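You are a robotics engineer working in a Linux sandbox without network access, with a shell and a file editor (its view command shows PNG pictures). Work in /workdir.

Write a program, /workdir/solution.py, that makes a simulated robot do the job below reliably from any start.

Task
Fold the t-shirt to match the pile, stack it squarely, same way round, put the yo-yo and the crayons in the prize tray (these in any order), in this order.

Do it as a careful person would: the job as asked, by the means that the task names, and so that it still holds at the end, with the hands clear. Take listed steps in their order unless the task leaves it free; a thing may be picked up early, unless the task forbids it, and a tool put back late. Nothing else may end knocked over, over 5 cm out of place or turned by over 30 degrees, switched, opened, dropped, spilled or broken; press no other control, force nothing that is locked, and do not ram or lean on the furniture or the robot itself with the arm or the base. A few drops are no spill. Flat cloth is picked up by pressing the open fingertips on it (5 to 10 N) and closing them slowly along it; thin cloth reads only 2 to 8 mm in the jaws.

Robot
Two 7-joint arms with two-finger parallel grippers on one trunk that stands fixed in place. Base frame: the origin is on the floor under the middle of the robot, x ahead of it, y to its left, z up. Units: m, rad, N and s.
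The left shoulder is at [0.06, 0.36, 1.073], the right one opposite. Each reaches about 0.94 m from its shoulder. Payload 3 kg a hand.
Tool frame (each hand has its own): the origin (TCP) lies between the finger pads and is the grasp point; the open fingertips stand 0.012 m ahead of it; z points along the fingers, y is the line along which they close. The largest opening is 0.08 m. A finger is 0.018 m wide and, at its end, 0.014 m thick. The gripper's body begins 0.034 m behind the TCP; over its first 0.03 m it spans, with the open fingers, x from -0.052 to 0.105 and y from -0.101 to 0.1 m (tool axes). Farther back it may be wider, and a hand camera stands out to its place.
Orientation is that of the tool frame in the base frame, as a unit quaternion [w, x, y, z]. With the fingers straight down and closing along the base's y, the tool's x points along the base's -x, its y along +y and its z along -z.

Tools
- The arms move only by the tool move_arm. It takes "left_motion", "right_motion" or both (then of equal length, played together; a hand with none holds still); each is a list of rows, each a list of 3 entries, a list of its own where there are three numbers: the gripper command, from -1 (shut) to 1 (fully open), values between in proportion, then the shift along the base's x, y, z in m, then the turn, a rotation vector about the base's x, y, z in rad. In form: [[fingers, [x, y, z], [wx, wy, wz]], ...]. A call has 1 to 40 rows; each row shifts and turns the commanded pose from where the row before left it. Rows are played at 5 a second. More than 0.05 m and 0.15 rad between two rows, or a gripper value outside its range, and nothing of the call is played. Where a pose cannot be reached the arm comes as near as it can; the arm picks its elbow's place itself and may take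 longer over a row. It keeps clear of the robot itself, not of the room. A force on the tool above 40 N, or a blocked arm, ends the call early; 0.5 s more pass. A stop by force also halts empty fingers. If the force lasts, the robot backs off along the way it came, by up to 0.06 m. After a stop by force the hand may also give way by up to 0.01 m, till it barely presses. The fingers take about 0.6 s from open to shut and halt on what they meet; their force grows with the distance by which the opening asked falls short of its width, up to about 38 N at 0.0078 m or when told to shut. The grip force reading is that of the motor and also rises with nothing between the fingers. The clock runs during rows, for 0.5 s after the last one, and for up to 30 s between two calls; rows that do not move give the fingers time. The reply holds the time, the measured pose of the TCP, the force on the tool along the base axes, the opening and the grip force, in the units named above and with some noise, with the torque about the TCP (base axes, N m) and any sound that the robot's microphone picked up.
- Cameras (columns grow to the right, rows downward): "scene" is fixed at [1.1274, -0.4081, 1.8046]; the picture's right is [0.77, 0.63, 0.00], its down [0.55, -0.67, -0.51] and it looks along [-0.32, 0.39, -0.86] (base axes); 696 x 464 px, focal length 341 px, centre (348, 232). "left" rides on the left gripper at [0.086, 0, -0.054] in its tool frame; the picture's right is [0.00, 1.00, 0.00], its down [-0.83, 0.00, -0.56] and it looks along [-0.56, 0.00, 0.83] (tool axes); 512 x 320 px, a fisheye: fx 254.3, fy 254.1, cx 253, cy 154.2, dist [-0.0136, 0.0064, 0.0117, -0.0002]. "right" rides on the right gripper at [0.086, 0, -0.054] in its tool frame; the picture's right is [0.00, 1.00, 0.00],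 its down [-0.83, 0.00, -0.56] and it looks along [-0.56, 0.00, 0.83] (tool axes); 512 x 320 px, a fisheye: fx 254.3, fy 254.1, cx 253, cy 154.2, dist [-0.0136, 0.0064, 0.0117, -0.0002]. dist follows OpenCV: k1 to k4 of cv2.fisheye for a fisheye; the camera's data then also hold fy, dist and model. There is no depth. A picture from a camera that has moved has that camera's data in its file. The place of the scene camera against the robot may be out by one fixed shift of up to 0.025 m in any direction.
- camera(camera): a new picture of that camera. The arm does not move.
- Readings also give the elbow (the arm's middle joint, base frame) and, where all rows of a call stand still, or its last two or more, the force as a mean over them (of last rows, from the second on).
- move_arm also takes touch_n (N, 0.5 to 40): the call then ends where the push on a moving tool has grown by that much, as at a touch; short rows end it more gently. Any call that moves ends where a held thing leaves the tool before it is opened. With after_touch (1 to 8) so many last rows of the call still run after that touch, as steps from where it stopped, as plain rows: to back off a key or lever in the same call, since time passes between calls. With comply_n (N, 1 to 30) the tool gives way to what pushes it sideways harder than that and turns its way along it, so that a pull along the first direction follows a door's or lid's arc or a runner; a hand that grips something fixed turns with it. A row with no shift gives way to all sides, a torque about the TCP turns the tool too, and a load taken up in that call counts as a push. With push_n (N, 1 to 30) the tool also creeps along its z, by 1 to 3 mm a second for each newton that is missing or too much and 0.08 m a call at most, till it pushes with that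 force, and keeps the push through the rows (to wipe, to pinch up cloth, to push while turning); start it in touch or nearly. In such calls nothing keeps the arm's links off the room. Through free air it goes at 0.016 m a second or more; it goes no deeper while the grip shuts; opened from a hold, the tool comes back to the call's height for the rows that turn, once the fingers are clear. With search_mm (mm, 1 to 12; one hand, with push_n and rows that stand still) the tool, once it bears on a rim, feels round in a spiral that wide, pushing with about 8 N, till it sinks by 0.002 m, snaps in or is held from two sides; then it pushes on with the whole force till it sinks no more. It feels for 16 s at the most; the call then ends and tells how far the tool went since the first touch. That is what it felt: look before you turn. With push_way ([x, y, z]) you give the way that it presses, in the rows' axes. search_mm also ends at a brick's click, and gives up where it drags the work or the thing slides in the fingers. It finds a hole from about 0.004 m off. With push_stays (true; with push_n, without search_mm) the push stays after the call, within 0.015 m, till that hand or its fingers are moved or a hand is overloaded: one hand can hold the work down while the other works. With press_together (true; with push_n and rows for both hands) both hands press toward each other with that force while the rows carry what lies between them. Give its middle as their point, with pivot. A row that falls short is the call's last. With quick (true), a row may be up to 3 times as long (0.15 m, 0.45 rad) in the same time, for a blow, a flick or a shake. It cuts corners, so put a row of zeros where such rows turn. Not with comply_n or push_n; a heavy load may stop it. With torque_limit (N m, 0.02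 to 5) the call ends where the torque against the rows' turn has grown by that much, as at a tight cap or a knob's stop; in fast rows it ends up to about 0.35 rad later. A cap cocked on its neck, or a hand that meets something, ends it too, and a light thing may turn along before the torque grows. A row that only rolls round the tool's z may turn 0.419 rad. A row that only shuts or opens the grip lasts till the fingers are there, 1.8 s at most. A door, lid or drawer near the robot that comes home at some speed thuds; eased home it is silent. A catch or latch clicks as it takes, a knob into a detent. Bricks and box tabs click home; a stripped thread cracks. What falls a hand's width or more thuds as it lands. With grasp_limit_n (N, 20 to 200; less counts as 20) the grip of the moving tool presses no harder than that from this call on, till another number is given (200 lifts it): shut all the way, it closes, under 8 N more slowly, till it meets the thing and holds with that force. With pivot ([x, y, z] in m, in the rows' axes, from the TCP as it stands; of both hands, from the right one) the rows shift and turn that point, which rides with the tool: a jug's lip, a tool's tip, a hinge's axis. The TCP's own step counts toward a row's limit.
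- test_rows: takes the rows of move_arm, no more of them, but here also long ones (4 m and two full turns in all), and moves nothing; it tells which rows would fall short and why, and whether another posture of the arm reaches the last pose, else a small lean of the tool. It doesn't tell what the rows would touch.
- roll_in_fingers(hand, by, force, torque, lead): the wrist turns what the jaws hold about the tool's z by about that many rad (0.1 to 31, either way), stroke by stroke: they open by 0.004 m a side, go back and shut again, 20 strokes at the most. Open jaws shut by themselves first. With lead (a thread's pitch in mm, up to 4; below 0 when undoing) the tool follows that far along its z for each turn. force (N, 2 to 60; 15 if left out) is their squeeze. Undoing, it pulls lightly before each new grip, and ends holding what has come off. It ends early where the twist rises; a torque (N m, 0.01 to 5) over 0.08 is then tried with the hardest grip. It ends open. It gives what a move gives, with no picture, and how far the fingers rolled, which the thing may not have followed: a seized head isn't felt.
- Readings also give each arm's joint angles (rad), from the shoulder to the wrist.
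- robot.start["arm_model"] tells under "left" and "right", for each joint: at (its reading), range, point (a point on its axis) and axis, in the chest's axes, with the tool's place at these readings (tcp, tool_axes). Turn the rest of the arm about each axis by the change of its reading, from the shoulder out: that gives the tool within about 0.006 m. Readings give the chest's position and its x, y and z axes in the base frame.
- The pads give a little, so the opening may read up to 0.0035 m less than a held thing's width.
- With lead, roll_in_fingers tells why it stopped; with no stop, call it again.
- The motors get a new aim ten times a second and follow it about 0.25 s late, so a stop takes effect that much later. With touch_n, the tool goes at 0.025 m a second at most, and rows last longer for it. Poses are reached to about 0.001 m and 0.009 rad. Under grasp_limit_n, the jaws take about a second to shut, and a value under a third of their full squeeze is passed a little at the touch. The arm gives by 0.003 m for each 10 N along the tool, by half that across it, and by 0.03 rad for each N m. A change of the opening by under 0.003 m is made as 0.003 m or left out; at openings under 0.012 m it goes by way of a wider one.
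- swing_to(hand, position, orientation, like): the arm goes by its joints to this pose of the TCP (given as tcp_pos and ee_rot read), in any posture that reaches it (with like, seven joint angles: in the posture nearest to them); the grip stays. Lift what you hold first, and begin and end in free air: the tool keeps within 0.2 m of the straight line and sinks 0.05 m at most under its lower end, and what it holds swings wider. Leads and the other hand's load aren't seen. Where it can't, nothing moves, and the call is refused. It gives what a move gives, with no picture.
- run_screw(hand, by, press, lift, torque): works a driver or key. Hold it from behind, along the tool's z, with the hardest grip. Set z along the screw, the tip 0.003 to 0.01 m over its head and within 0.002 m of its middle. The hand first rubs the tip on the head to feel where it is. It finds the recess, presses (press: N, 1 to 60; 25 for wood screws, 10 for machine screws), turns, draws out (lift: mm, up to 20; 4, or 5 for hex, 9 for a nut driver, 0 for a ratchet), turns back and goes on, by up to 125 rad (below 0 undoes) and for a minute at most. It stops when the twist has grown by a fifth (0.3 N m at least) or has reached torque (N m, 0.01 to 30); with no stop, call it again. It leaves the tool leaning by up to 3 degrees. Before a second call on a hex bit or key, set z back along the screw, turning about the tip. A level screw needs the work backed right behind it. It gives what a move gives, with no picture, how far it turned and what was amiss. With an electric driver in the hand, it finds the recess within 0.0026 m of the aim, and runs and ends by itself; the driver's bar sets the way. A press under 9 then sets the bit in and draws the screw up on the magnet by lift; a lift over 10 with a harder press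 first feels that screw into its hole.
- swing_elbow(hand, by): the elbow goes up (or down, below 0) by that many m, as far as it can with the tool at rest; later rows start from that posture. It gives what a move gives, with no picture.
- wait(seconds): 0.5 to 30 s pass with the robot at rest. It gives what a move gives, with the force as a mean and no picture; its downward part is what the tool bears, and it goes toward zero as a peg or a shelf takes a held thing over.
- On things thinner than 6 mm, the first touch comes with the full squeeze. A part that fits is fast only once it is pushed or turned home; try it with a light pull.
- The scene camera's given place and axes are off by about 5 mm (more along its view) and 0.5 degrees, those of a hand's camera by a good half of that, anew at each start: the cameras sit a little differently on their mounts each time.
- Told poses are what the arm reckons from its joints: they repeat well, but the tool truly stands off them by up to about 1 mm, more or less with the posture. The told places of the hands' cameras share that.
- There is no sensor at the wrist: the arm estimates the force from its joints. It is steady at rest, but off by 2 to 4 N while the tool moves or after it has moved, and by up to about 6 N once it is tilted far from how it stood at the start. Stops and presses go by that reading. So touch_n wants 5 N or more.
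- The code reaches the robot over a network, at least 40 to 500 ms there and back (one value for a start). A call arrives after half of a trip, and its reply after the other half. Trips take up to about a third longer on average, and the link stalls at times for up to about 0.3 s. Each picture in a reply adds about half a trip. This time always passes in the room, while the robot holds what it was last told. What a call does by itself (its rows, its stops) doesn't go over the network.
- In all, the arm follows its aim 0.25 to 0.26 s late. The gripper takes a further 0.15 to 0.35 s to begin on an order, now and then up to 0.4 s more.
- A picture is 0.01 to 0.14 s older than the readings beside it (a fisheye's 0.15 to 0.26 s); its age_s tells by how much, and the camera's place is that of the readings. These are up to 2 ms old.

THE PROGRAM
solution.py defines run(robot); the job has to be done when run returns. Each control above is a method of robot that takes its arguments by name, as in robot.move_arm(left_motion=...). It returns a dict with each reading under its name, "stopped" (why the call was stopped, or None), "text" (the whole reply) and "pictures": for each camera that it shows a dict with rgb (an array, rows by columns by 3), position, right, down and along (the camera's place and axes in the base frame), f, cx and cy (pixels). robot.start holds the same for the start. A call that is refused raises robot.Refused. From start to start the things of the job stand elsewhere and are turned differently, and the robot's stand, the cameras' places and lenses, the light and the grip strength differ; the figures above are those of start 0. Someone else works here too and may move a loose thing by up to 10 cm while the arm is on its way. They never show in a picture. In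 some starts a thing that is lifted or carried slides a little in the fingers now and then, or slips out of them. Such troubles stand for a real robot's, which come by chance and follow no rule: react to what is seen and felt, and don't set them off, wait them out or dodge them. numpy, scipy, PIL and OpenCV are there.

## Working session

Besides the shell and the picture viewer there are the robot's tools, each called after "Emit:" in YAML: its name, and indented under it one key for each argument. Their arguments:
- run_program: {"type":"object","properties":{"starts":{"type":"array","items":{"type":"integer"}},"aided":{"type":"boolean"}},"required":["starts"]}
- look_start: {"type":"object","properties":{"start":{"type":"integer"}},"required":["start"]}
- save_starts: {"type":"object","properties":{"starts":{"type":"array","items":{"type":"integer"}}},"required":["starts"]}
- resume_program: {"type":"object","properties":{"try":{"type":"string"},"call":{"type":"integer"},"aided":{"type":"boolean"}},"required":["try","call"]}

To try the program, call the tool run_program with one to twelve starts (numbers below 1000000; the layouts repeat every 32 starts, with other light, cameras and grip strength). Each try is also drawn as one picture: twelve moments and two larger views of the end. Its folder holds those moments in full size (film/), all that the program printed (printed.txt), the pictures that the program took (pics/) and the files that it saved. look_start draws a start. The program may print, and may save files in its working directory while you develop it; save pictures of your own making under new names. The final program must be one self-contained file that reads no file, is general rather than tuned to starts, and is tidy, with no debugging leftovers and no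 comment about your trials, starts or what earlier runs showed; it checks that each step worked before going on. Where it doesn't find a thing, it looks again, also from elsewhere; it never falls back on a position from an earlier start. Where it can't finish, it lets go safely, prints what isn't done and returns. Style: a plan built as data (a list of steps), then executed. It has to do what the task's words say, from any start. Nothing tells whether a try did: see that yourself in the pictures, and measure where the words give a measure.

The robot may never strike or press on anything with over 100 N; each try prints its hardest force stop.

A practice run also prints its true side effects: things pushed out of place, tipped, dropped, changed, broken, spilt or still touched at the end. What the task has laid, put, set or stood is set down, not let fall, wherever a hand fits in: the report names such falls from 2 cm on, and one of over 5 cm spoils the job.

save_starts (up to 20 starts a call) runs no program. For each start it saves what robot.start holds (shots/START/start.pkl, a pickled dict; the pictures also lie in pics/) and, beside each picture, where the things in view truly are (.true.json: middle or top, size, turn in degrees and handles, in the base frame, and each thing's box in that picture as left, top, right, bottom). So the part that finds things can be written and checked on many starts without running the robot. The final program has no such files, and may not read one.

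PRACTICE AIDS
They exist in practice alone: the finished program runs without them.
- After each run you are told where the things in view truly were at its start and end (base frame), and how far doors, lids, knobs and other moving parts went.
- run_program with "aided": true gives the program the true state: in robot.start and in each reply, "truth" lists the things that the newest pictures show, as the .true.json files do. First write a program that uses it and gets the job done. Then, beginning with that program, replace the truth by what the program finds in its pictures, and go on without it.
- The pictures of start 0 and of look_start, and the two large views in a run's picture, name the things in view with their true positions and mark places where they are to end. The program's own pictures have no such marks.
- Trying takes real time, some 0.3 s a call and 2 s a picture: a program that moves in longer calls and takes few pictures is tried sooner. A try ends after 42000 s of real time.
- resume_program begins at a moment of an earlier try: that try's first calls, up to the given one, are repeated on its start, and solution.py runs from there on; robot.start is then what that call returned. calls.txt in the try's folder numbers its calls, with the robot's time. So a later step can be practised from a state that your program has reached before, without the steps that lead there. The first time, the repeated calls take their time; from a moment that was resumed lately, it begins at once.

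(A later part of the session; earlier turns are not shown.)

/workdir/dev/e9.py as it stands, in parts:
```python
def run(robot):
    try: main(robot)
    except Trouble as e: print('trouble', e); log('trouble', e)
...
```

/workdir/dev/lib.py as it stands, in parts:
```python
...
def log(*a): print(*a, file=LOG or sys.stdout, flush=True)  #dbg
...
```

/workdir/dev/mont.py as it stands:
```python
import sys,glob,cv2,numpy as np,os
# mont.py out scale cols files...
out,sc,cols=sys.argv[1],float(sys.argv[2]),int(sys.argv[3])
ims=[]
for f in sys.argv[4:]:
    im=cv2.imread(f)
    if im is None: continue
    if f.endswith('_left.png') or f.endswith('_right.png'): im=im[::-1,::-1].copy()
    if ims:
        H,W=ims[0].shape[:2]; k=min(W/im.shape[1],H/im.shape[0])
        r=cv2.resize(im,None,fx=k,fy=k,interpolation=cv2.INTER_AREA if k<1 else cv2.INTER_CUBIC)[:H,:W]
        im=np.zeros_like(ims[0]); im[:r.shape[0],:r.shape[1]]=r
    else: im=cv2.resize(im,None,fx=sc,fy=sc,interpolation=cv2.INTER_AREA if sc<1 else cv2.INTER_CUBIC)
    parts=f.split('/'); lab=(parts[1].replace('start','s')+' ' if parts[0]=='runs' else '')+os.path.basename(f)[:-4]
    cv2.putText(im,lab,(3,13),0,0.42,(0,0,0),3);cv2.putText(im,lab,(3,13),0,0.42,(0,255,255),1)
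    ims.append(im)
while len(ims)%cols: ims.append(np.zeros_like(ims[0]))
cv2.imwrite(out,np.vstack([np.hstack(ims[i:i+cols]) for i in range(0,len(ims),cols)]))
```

```bash
cd /workdir
cat > dev/stages.py <<'E'
import subprocess,re,sys
# stages.py batch scale starts... : pictures before each fold_under, the strip, the result
b,sc=sys.argv[1:3]; fs=[]
for s in sys.argv[3:]:
    d='runs/%s_start%s'%(b,s); last=None; n=[]
    for l in open(d+'/log.txt'):
        m=re.search(r' p(\d{3})_',l)
        if m: last=m.group(1)
        if l.startswith(('fold_under','   strip','final')): n.append(last)
    fs+=[d+'/o%s.png'%k for k in (n+['005']*4)[:4]]
subprocess.run(['python3','dev/mont.py','tmp/m.png',sc,'4']+fs)
E
python3 dev/stages.py 022 1.5 24 32 9 19; for s in 24 32 9 19 25 56 22 50 30 17 20 49; do echo $s $(grep -oE 'r=[0-9]+' runs/022_start$s/log.txt | tail -1) $(grep -E '   strip' runs/022_start$s/log.txt | sed 's/.*widths//;s/np.float64//g'); done
```

```text
24 r=3067 [(0.195), (0.188), (0.191), (0.2), (0.218)] print [0.09 0.003]
32 r=2606 [(0.18), (0.183), (0.181), (0.177), (0.165)] print [ 0.088 -0.019]
9 r=2901 [(0.19), (0.18), (0.173), (0.194), (0.176)] print [ 0.093 -0.007]
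19 r=2991 [(0.198), (0.192), (0.184), (0.186), (0.192)] print [ 0.094 -0.003]
25 r=3112 [(0.184), (0.174), (0.176), (0.193), (0.216)] print [0.086 0.002]
56 r=2995 [(0.198), (0.198), (0.202), (0.204), (0.211)] print [0.091 0.002]
22 r=3136 [(0.183), (0.178), (0.175), (0.178), (0.185)] print [0.089 0.005]
50 r=3042 [(0.195), (0.197), (0.198), (0.2), (0.209)] print [ 0.092 -0.01 ]
30 r=2989 [(0.193), (0.195), (0.198), (0.204), (0.216)] print [0.086 0.003]
17 r=1985
20 r=3254 [(0.187), (0.186), (0.187), (0.189), (0.198)] print [ 0.091 -0.004]
49 r=3394 [(0.187), (0.179), (0.175), (0.184), (0.2)] print [ 0.092 -0.009]
```

View /workdir/tmp/m.png

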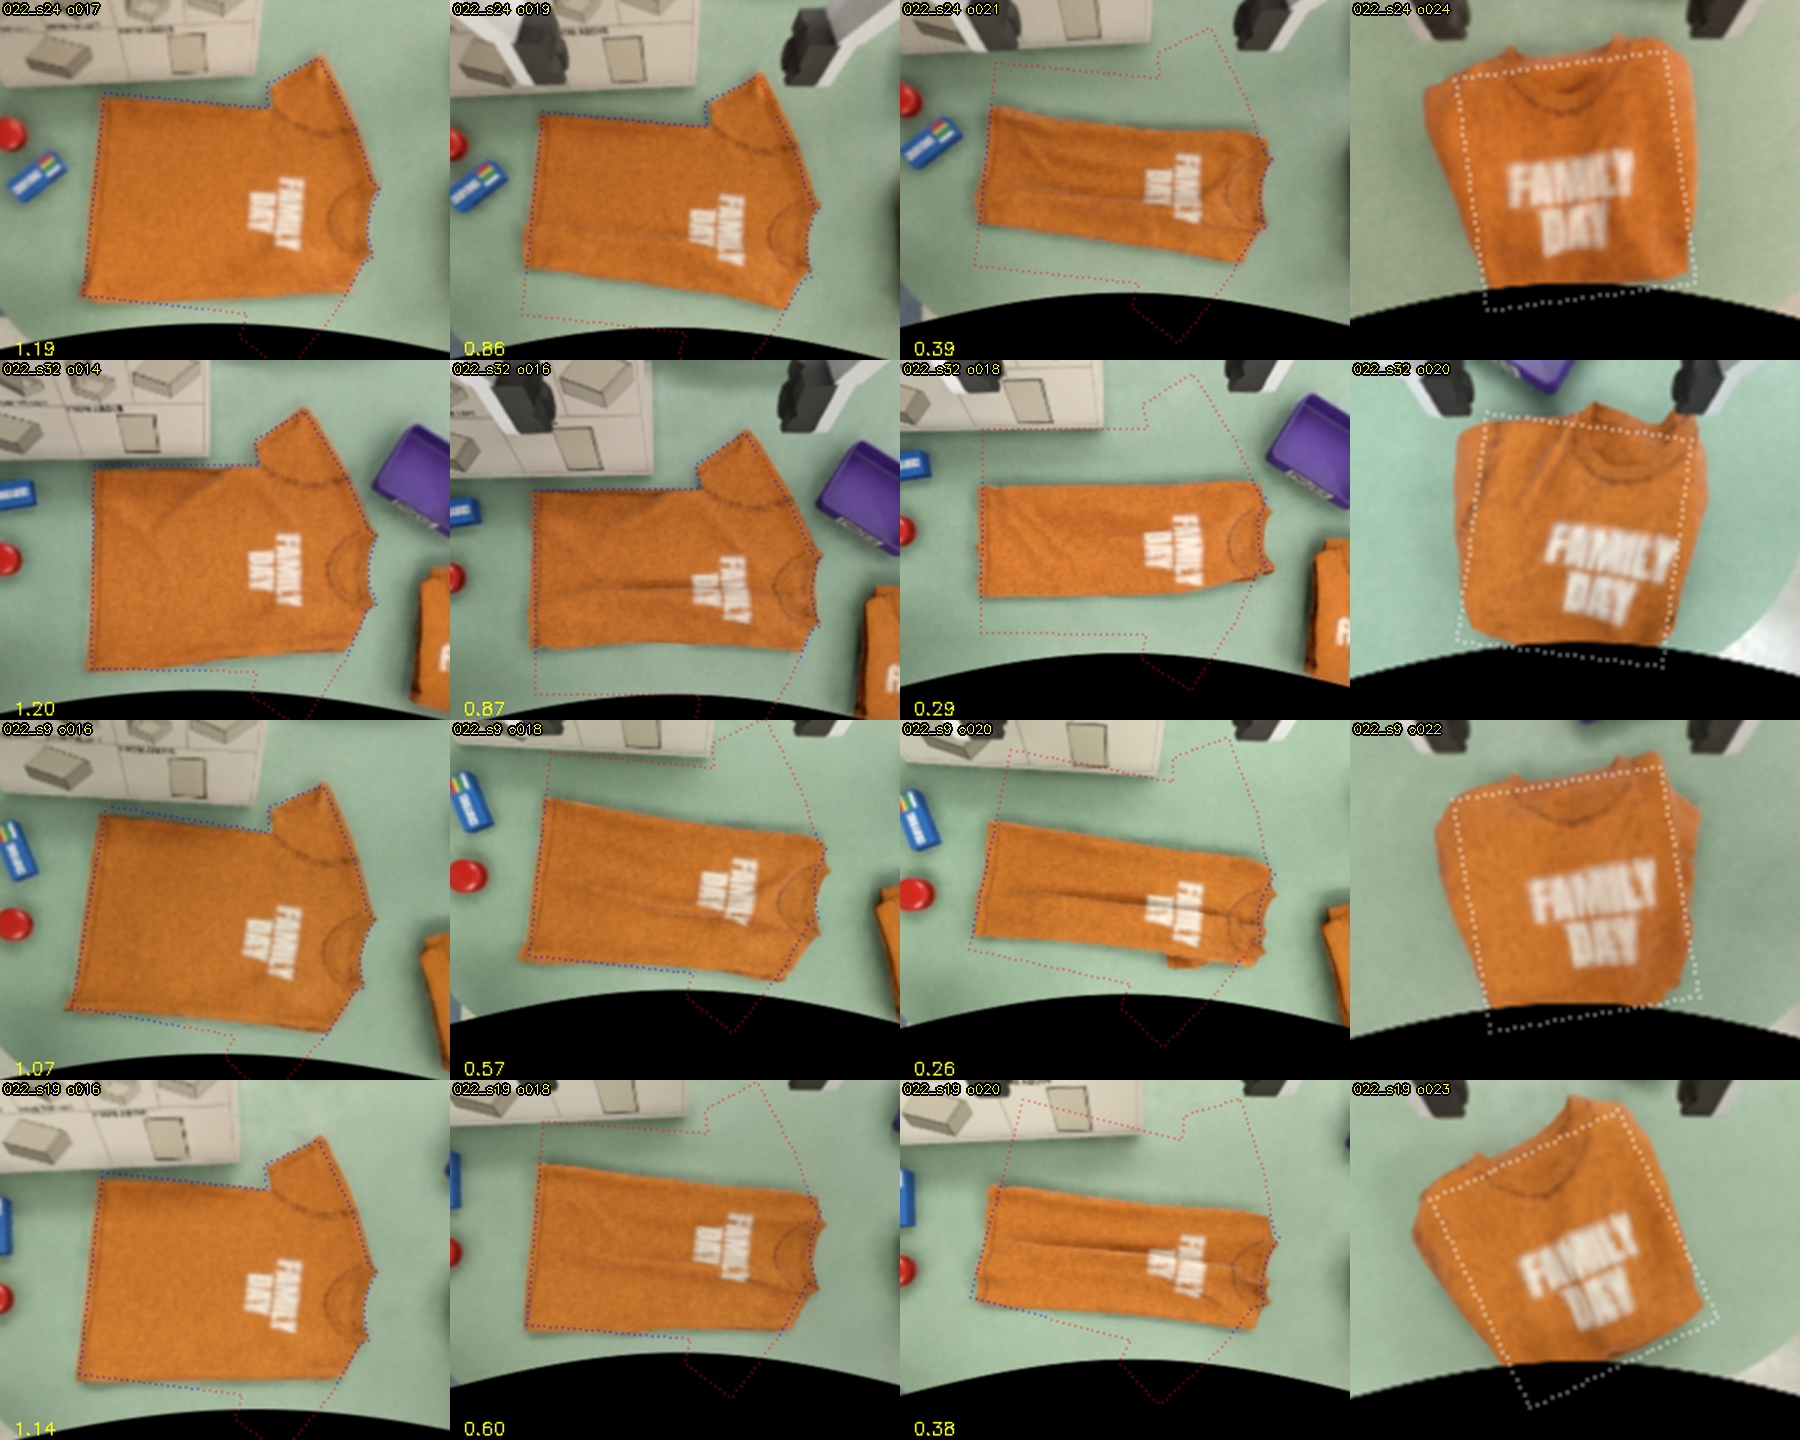

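```bash
cd /workdir; python3 dev/stages.py 022 1.1 25 56 22 50 30 20 49
```

```text
(no output)
```

View /workdir/tmp/m.png

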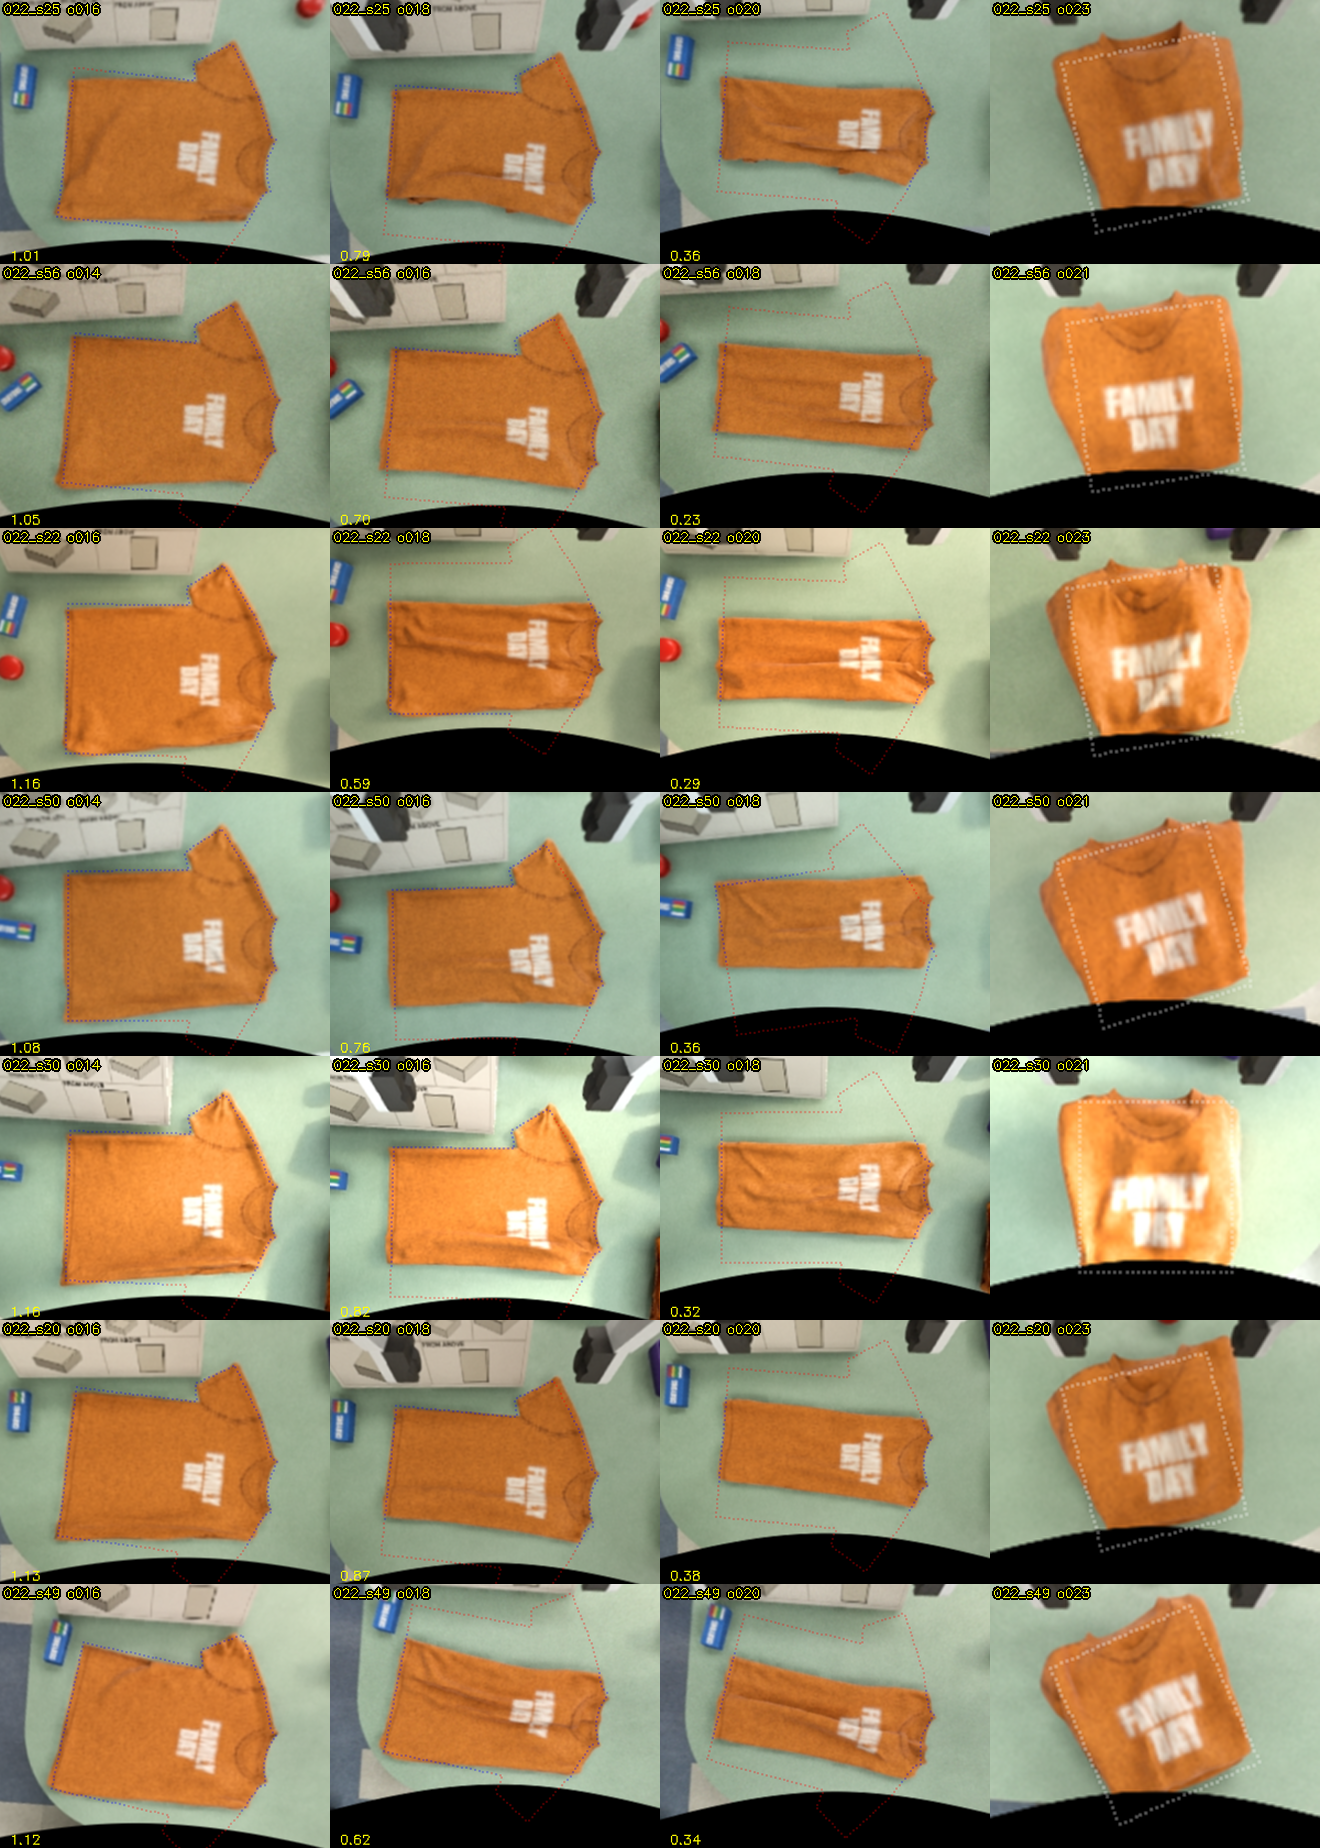

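```bash
cd /workdir; wc -l src/*.py dev/*.py
```

```text
   103 src/a_head.py
   203 src/b_vision.py
   184 src/c_arms.py
   102 src/d_table.py
   217 src/e_work.py
   172 src/f_fold.py
   116 src/g_stack.py
   158 src/h_toys.py
    52 dev/base0.py
     7 dev/build.py
   113 dev/core.py
    24 dev/e1.py
    37 dev/e2.py
    44 dev/e3.py
    31 dev/e4.py
    70 dev/e5.py
    18 dev/e6.py
    82 dev/e7.py
     9 dev/e8.py
    41 dev/e9.py
     4 dev/ed.py
   102 dev/fake.py
    34 dev/flat_aided.py
  1296 dev/lib.py
    18 dev/mont.py
     5 dev/speed.py
    11 dev/stages.py
    22 dev/t_fake.py
    28 dev/t_fit.py
    16 dev/t_heap.py
    19 dev/t_state.py
    17 dev/tablefit.py
    29 dev/top.py
    20 dev/truths.py
  3404 total
```

```bash
cd /workdir; cat src/a_head.py src/c_arms.py
```

```text
"""Fold a t-shirt like those on its pile, stack it there, then put the two toys in the prize tray."""
from dataclasses import dataclass
from itertools import product
import re
import os, pickle, sys, time  #dbg

import cv2
import numpy as np
from scipy import ndimage
from scipy.spatial import cKDTree
from scipy.spatial.transform import Rotation
LOG = open('log.txt', 'w') if os.path.basename(os.path.dirname(os.getcwd())) == 'runs' else None  #dbg
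DBG = os.environ.get('DBG')  #dbg
def log(*a): print(*a, file=LOG or sys.stdout, flush=True)  #dbg
np.set_printoptions(precision=3, suppress=True, linewidth=200)  #dbg


class Trouble(Exception):
    """A step did not go as it should."""


# ---------------------------------------------------------------- plane geometry

def unit(v):
    return np.asarray(v, float) / (np.linalg.norm(v, axis=-1, keepdims=True) + 1e-12)


def length(v):
    return np.linalg.norm(v, axis=-1)


def bearing(v):
    return np.arctan2(v[..., 1], v[..., 0])


def way(angle):
    return np.stack([np.cos(angle), np.sin(angle)], -1)


def wrap(angle, period=2 * np.pi):
    return (angle + period / 2) % period - period / 2


def turned(points, angle):
    return np.asarray(points) @ way(np.array([angle, angle + np.pi / 2]))


def at_height(xy, z):
    xy = np.asarray(xy, float)[..., :2]
    return np.concatenate([xy, np.full_like(xy[..., :1], z)], -1)


def along_edges(corners, step):
    """Evenly spaced points round a polygon."""
    pairs = zip(corners, np.roll(corners, -1, 0))
    return np.vstack([np.linspace(p, q, max(1, round(length(q - p) / step)), endpoint=False) for p, q in pairs])


def covering(corners, step=0.05):
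    """Points round a polygon and across its inside."""
    rim = along_edges(corners, step)
    return np.vstack([rim, (rim[::2] + rim.mean(0)) / 2, rim.mean(0)])


def edge_directions(outline, reach=2):
    return unit(np.roll(outline, -reach, 0) - np.roll(outline, reach, 0))


@dataclass
class Box:
    """A rectangle on the table; size[0] is measured along its angle."""
    centre: np.ndarray
    size: np.ndarray
    angle: float

    @classmethod
    def around(cls, points, angle=None):
        """The tightest box round the points: at the given angle, else with its long side first."""
        if angle is None:
            _, size, degrees = cv2.minAreaRect(np.float32(points * 1000))
            angle = np.radians(degrees + 90 * (size[1] > size[0]))
        local = turned(points, -angle)
        return cls(turned((local.min(0) + local.max(0)) / 2, angle), np.ptp(local, axis=0), angle)

    def facing(self, direction):
        """The same box, with its angle that of the side nearest to the direction."""
        quarters = round(float(wrap(direction - self.angle)) / (np.pi / 2))
        return Box(self.centre, np.roll(self.size, quarters), wrap(self.angle + quarters * np.pi / 2))

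    def local(self, points):
        return turned(points - self.centre, -self.angle)

    def place(self, points):
        return self.centre + turned(points, self.angle)

    def corners(self, inset=0.0):
        return self.place(np.array([[1, 1], [-1, 1], [-1, -1], [1, -1]]) * (self.size / 2 - inset))

    def outside(self, points):
        """How far each point lies beyond the box's edges (below 0 inside)."""
        return (np.abs(self.local(points)) - self.size / 2).max(-1)


# ---------------------------------------------------------------- the arms
# A pose is [x, y, z, yaw, lean x, lean y]. At yaw 0 the jaws close along y and the camera is on the robot's side;
# the lean is how far, and which way, the fingers point away from straight down.

SIDE = {'left': 1, 'right': -1}
OTHER = {'left': 'right', 'right': 'left'}
SHOULDER = {hand: np.array([0.06, 0.36 * side, 1.073]) for hand, side in SIDE.items()}
WRIST_BACK, WRIST_ASIDE = 0.207, 0.088
EASY_STRETCH, SAFE_STRETCH = (0.26, 0.695), (0.24, 0.715)
UPRIGHT_REACH, LEANING_REACH, RAISED_REACH = (0.31, 0.78), (0.22, 0.85), (0.2, 0.88)
NEAR_HAND_REACH, FAR_HAND_REACH = (0.33, 0.85), (0.25, 0.77)
YAW_MIDDLE, YAW_PLAY = -0.785, 2.65
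FINGERTIP, WIDE_OPEN = 0.012, 0.08
CAMERA_PLACE, CAMERA_SIGHT = np.array([0.086, 0, -0.054]), unit([-0.36, 0, 0.93])
HAND_BALLS = np.array([[0, 0.065, -0.065], [0, -0.065, -0.065], [0.07, 0, -0.065], [0, 0, -0.14], [0, 0, -0.25]])
BALL_RADII = np.array([0.07, 0.07, 0.07, 0.09, 0.17])
ROW_TIME, OUT_OF_REACH = 0.2, 'out of reach'
LOOKOUT = {hand: np.array([0.52, 0.36 * side, 1.33, 0, -0.42, 0]) for hand, side in SIDE.items()}
ASIDE = {hand: np.array([0.42, 0.58 * side, 1.25, 0, -0.2, 0]) for hand, side in SIDE.items()}


def tool_axes(pose):
    turn = Rotation.from_rotvec([pose[5], -pose[4], 0]) * Rotation.from_rotvec([0, 0, pose[3]])
    return turn.as_matrix() * [-1, 1, -1]


def overstretch(hand, position, leans, limits=EASY_STRETCH):
    """How much too near to the shoulder, or too far from it, the wrist would be."""
    tilt = length(leans)[..., None]
    fingers = np.concatenate([leans * np.sinc(tilt / np.pi), -np.cos(tilt)], -1)
    arm = position - WRIST_BACK * fingers - SHOULDER[hand]
    stretch = np.hypot((arm * fingers).sum(-1), length(np.cross(arm, fingers)) - WRIST_ASIDE)
    return np.maximum(np.maximum(limits[0] - stretch, stretch - limits[1]), 0)


def pose_at(hand, position, yaw, lean=(0, 0), level=False, limits=EASY_STRETCH):
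    """A pose with as little added lean as the reach asks for. A level one keeps both fingertips equally high."""
    position = np.asarray(position, float)
    direction = way(yaw) if level else unit((position - SHOULDER[hand])[:2])
    added = np.linspace(-1.2, 1.2, 241)
    leans = lean + added[:, None] * direction
    allowed = (length(leans) <= max(0.8, length(lean))) & ((leans @ direction <= 0.43) | (not level))
    cost = overstretch(hand, position, leans, limits) + 1e-3 * np.abs(added) + ~allowed
    return np.r_[position, yaw, leans[cost.argmin()]]


def reach_to_spare(hand, points, reach=LEANING_REACH):
    radius = length(np.asarray(points)[..., :2] - SHOULDER[hand][:2])
    return np.minimum(radius - reach[0], reach[1] - radius)


def middle_yaw(hand, position):
    return bearing(position[..., :2] - SHOULDER[hand][:2]) + SIDE[hand] * YAW_MIDDLE


def yaws_for(hand, position, closing):
    """The yaws within the wrist's range at which the jaws close along the given line."""
    middle = middle_yaw(hand, position)
    offsets = wrap(bearing(closing) + np.array([np.pi, -np.pi]) / 2 - middle)
    return middle + offsets[np.abs(offsets) < YAW_PLAY]


def hand_balls(path):
    """The room that a hand and its wrist want at each pose, as the middles of some balls."""
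    return np.array([pose[:3] + HAND_BALLS @ tool_axes(pose).T for pose in path])


def crowding(one, other):
    return np.max(BALL_RADII + BALL_RADII[:, None] - length(one[:, None] - other[:, :, None]), initial=0)


def viewing_pose(hand, target, height):
    """The hand's camera looks at the target from that height: from straight above, or as nearly as the arm reaches."""
    for share in np.arange(0, 0.7, 0.02):
        eye = target + at_height(share * (SHOULDER[hand] - target), height)
        lean = np.array([np.arctan2(target[0] - eye[0], height) + np.arcsin(CAMERA_SIGHT[0]), 0])
        position = eye - tool_axes(np.r_[eye, 0, lean]) @ CAMERA_PLACE
        if not overstretch(hand, position, lean, (0, EASY_STRETCH[1])):
            break
    return pose_at(hand, position, 0, lean)


def shifted(hand, pose, by):
    return pose_at(hand, pose[:3] + by, pose[3], pose[4:])


class Arms:
    def __init__(self, robot):
        self.robot, self.reading = robot, robot.start
        self.gap = {hand: self.width(hand) for hand in SIDE}
        self.gap = {h: 0. if robot.start[h + '_grasp_force'] > 3 else self.gap[h] for h in SIDE}; self.calls = self.shots = 0; self.t0 = time.time(); self.truth = {}  #dbg

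    def width(self, hand):
        return self.reading[hand + '_gripper_width']

    def pose(self, hand):
        position = np.array(self.reading[hand + '_tcp_pos'])
        axes = Rotation.from_quat(np.roll(self.reading[hand + '_ee_rot'], -1)).as_matrix()
        lean = axes[:2, 2] / np.sinc(np.arccos(np.clip(-axes[2, 2], -1, 1)) / np.pi)
        yaw = bearing(-Rotation.from_rotvec([-lean[1], lean[0], 0]).apply(axes[:, 0]))
        middle = middle_yaw(hand, position)
        return np.r_[position, middle + wrap(yaw - middle), lean]

    def rows(self, hand, poses):
        axes = [tool_axes(pose) for pose in poses]
        fingers = float(np.clip(2 * self.gap[hand] / WIDE_OPEN - 1, -1, 1))
        return [[fingers, (poses[i + 1] - poses[i])[:3].tolist(),
                 Rotation.from_matrix(axes[i + 1] @ axes[i].T).as_rotvec().tolist()] for i in range(len(poses) - 1)]

    def play(self, rows, **options):
        """Returns why the rows were cut short, if they were."""
        for first in range(0, max(map(len, rows.values())), 40):
            motions = {hand + '_motion': own[first:first + 40] for hand, own in rows.items()}
            self.reading = self.robot.move_arm(**motions, **options)
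            d = self.reading; self.calls += 1; log('%3d %-10s t=%.1f r=%.0f' % (self.calls, [n for n in (sys._getframe(k).f_code.co_name for k in range(2, 7)) if n not in ('play', 'follow', 'move', 'jaws', '<listcomp>')][0][:10], d['clock'], time.time() - self.t0), *['%s %s F%s w%.1f q%s' % (h[0], self.pose(h), d[h + '_contact_force'], d[h + '_gripper_width'] * 1e3, np.round(d[h + '_joint angles'], 1)) for h in rows], (d['stopped'] or '')[:70], [l[:260] for l in d['text'].split('\n') if 'reach' in l or 'sound' in l or 'thud' in l] or '')  #dbg
            if self.reading['stopped'] or OUT_OF_REACH in self.reading['text']:
                return self.reading['stopped'] or OUT_OF_REACH
        return None

    def move(self, paths, speed=0.22, ease=1, **options):
        """The hands go together through their poses. Ease is the number of rows over which the speed changes."""
        paths = {hand: np.atleast_2d(path) for hand, path in paths.items()}
        count = max(map(len, paths.values()))
        stops = np.stack([np.vstack([self.pose(hand), path] + [path[-1]] * (count - len(path)))
                          for hand, path in paths.items()], 1)
        track = [stops[:1]] * ease
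        for start, end in zip(stops, stops[1:]):
            step = end - start
            seconds = max(length(step[:, :3]).max() / speed, length(step[:, 3:] * [1, 1.2, 1.2]).max() / 0.65, ROW_TIME)
            track.append(np.linspace(start, end, int(np.ceil(seconds / ROW_TIME)) + 1)[1:])
        track = np.concatenate(track + [stops[-1:]] * (ease - 1))
        track = np.array([track[i:i + ease].mean(0) for i in range(len(track) - ease + 1)])
        track = np.array([[pose_at(hand, pose[:3], pose[3], pose[4:], limits=SAFE_STRETCH)
                           for hand, pose in zip(paths, poses)] for poses in track])
        for _ in range(3):
            stopped = self.follow(list(paths), track, **options)
            now = np.array([self.pose(hand) for hand in paths])
            reached = length((track - now)[..., :3]).sum(1).argmin()
            if stopped != OUT_OF_REACH or reached > len(track) - 3:
                break
            track = np.concatenate([[now], track[reached + 2:]])
        if 'touch_n' not in options and length((track[-1] - now)[:, :3]).max() > 0.015:
            raise Trouble(f'a move ended early ({stopped})')
        return stopped

    def follow(self, hands, track, **options):
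        steps = np.diff(track, axis=0)
        sizes = np.maximum(length(steps[..., :3]) / 0.049, length(steps[..., 3:] * [1, 1.2, 1.2]) / 0.135).max(1)
        track = np.concatenate([track[:1]] + [np.linspace(*ends, int(size) + 2)[1:] for *ends, size in zip(track, track[1:], sizes)])
        return self.play({hand: self.rows(hand, track[:, i]) for i, hand in enumerate(hands)}, **options)

    def shortfall(self, paths):
        """By how much the arms would miss these poses, going there from where they are. An idle one goes aside."""
        motions, count = {}, max(map(len, paths.values()))
        for hand in SIDE:
            path = paths.get(hand, [ASIDE[hand]] * count)
            approach = np.linspace(self.pose(hand), shifted(hand, path[0], [0, 0, 0.12]), 7)
            approach[1:] = [pose_at(hand, pose[:3], pose[3], pose[4:]) for pose in approach[1:]]
            motions[hand + '_motion'] = self.rows(hand, [*approach, *path])
        misses = re.findall(r'short by (\S+) m and (\S+) rad', (text := self.robot.test_rows(**motions)['text']))
        self.calls += 1; log('%3d test' % self.calls, [p[0][3:] for p in paths.values()], text[:170].replace('\n', '|'))  #dbg
        return max((float(metres) + 0.1 * float(angle) for metres, angle in misses), default=float('short' in text))

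    def jaws(self, hands, gap, **options):
        self.gap.update(dict.fromkeys(hands, gap))
        self.play({hand: self.rows(hand, [self.pose(hand)] * 2) for hand in hands}, **options)

    def touch_down(self, hand, distance, force=6):
        return self.move({hand: self.pose(hand) - [0, 0, distance, 0, 0, 0]}, speed=0.008, touch_n=force)

    def travel(self, goals, safe_z):
        """Through free air: up to the safe height, across, and down."""
        def clear(hand, pose):
            return shifted(hand, pose, [0, 0, max(0, safe_z - pose[2])])
        self.move({hand: [clear(hand, self.pose(hand)), clear(hand, goal), goal] for hand, goal in goals.items()}, ease=2)

    def picture(self, hand):
        if self.width(hand) < WIDE_OPEN - 0.003:
            self.jaws([hand], WIDE_OPEN)
        reply = self.robot.camera(camera=hand)
        self.calls += 1; self.shots += 1; p = reply['pictures'][hand]; name = 'p%03d_%s' % (self.shots, hand); pickle.dump(dict(p, truth=reply.get('truth')), open(name + '.pkl', 'wb')); cv2.imwrite(name + '.png', p['rgb'][..., ::-1]); log('%3d' % self.calls, name, *[{k: v for k, v in t.items() if k not in ('name', 'box', 'corners')} for t in reply.get('truth') or [] if t['name'] == 'orange t-shirt'])  #dbg
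        return Picture(reply['pictures'][hand])
```

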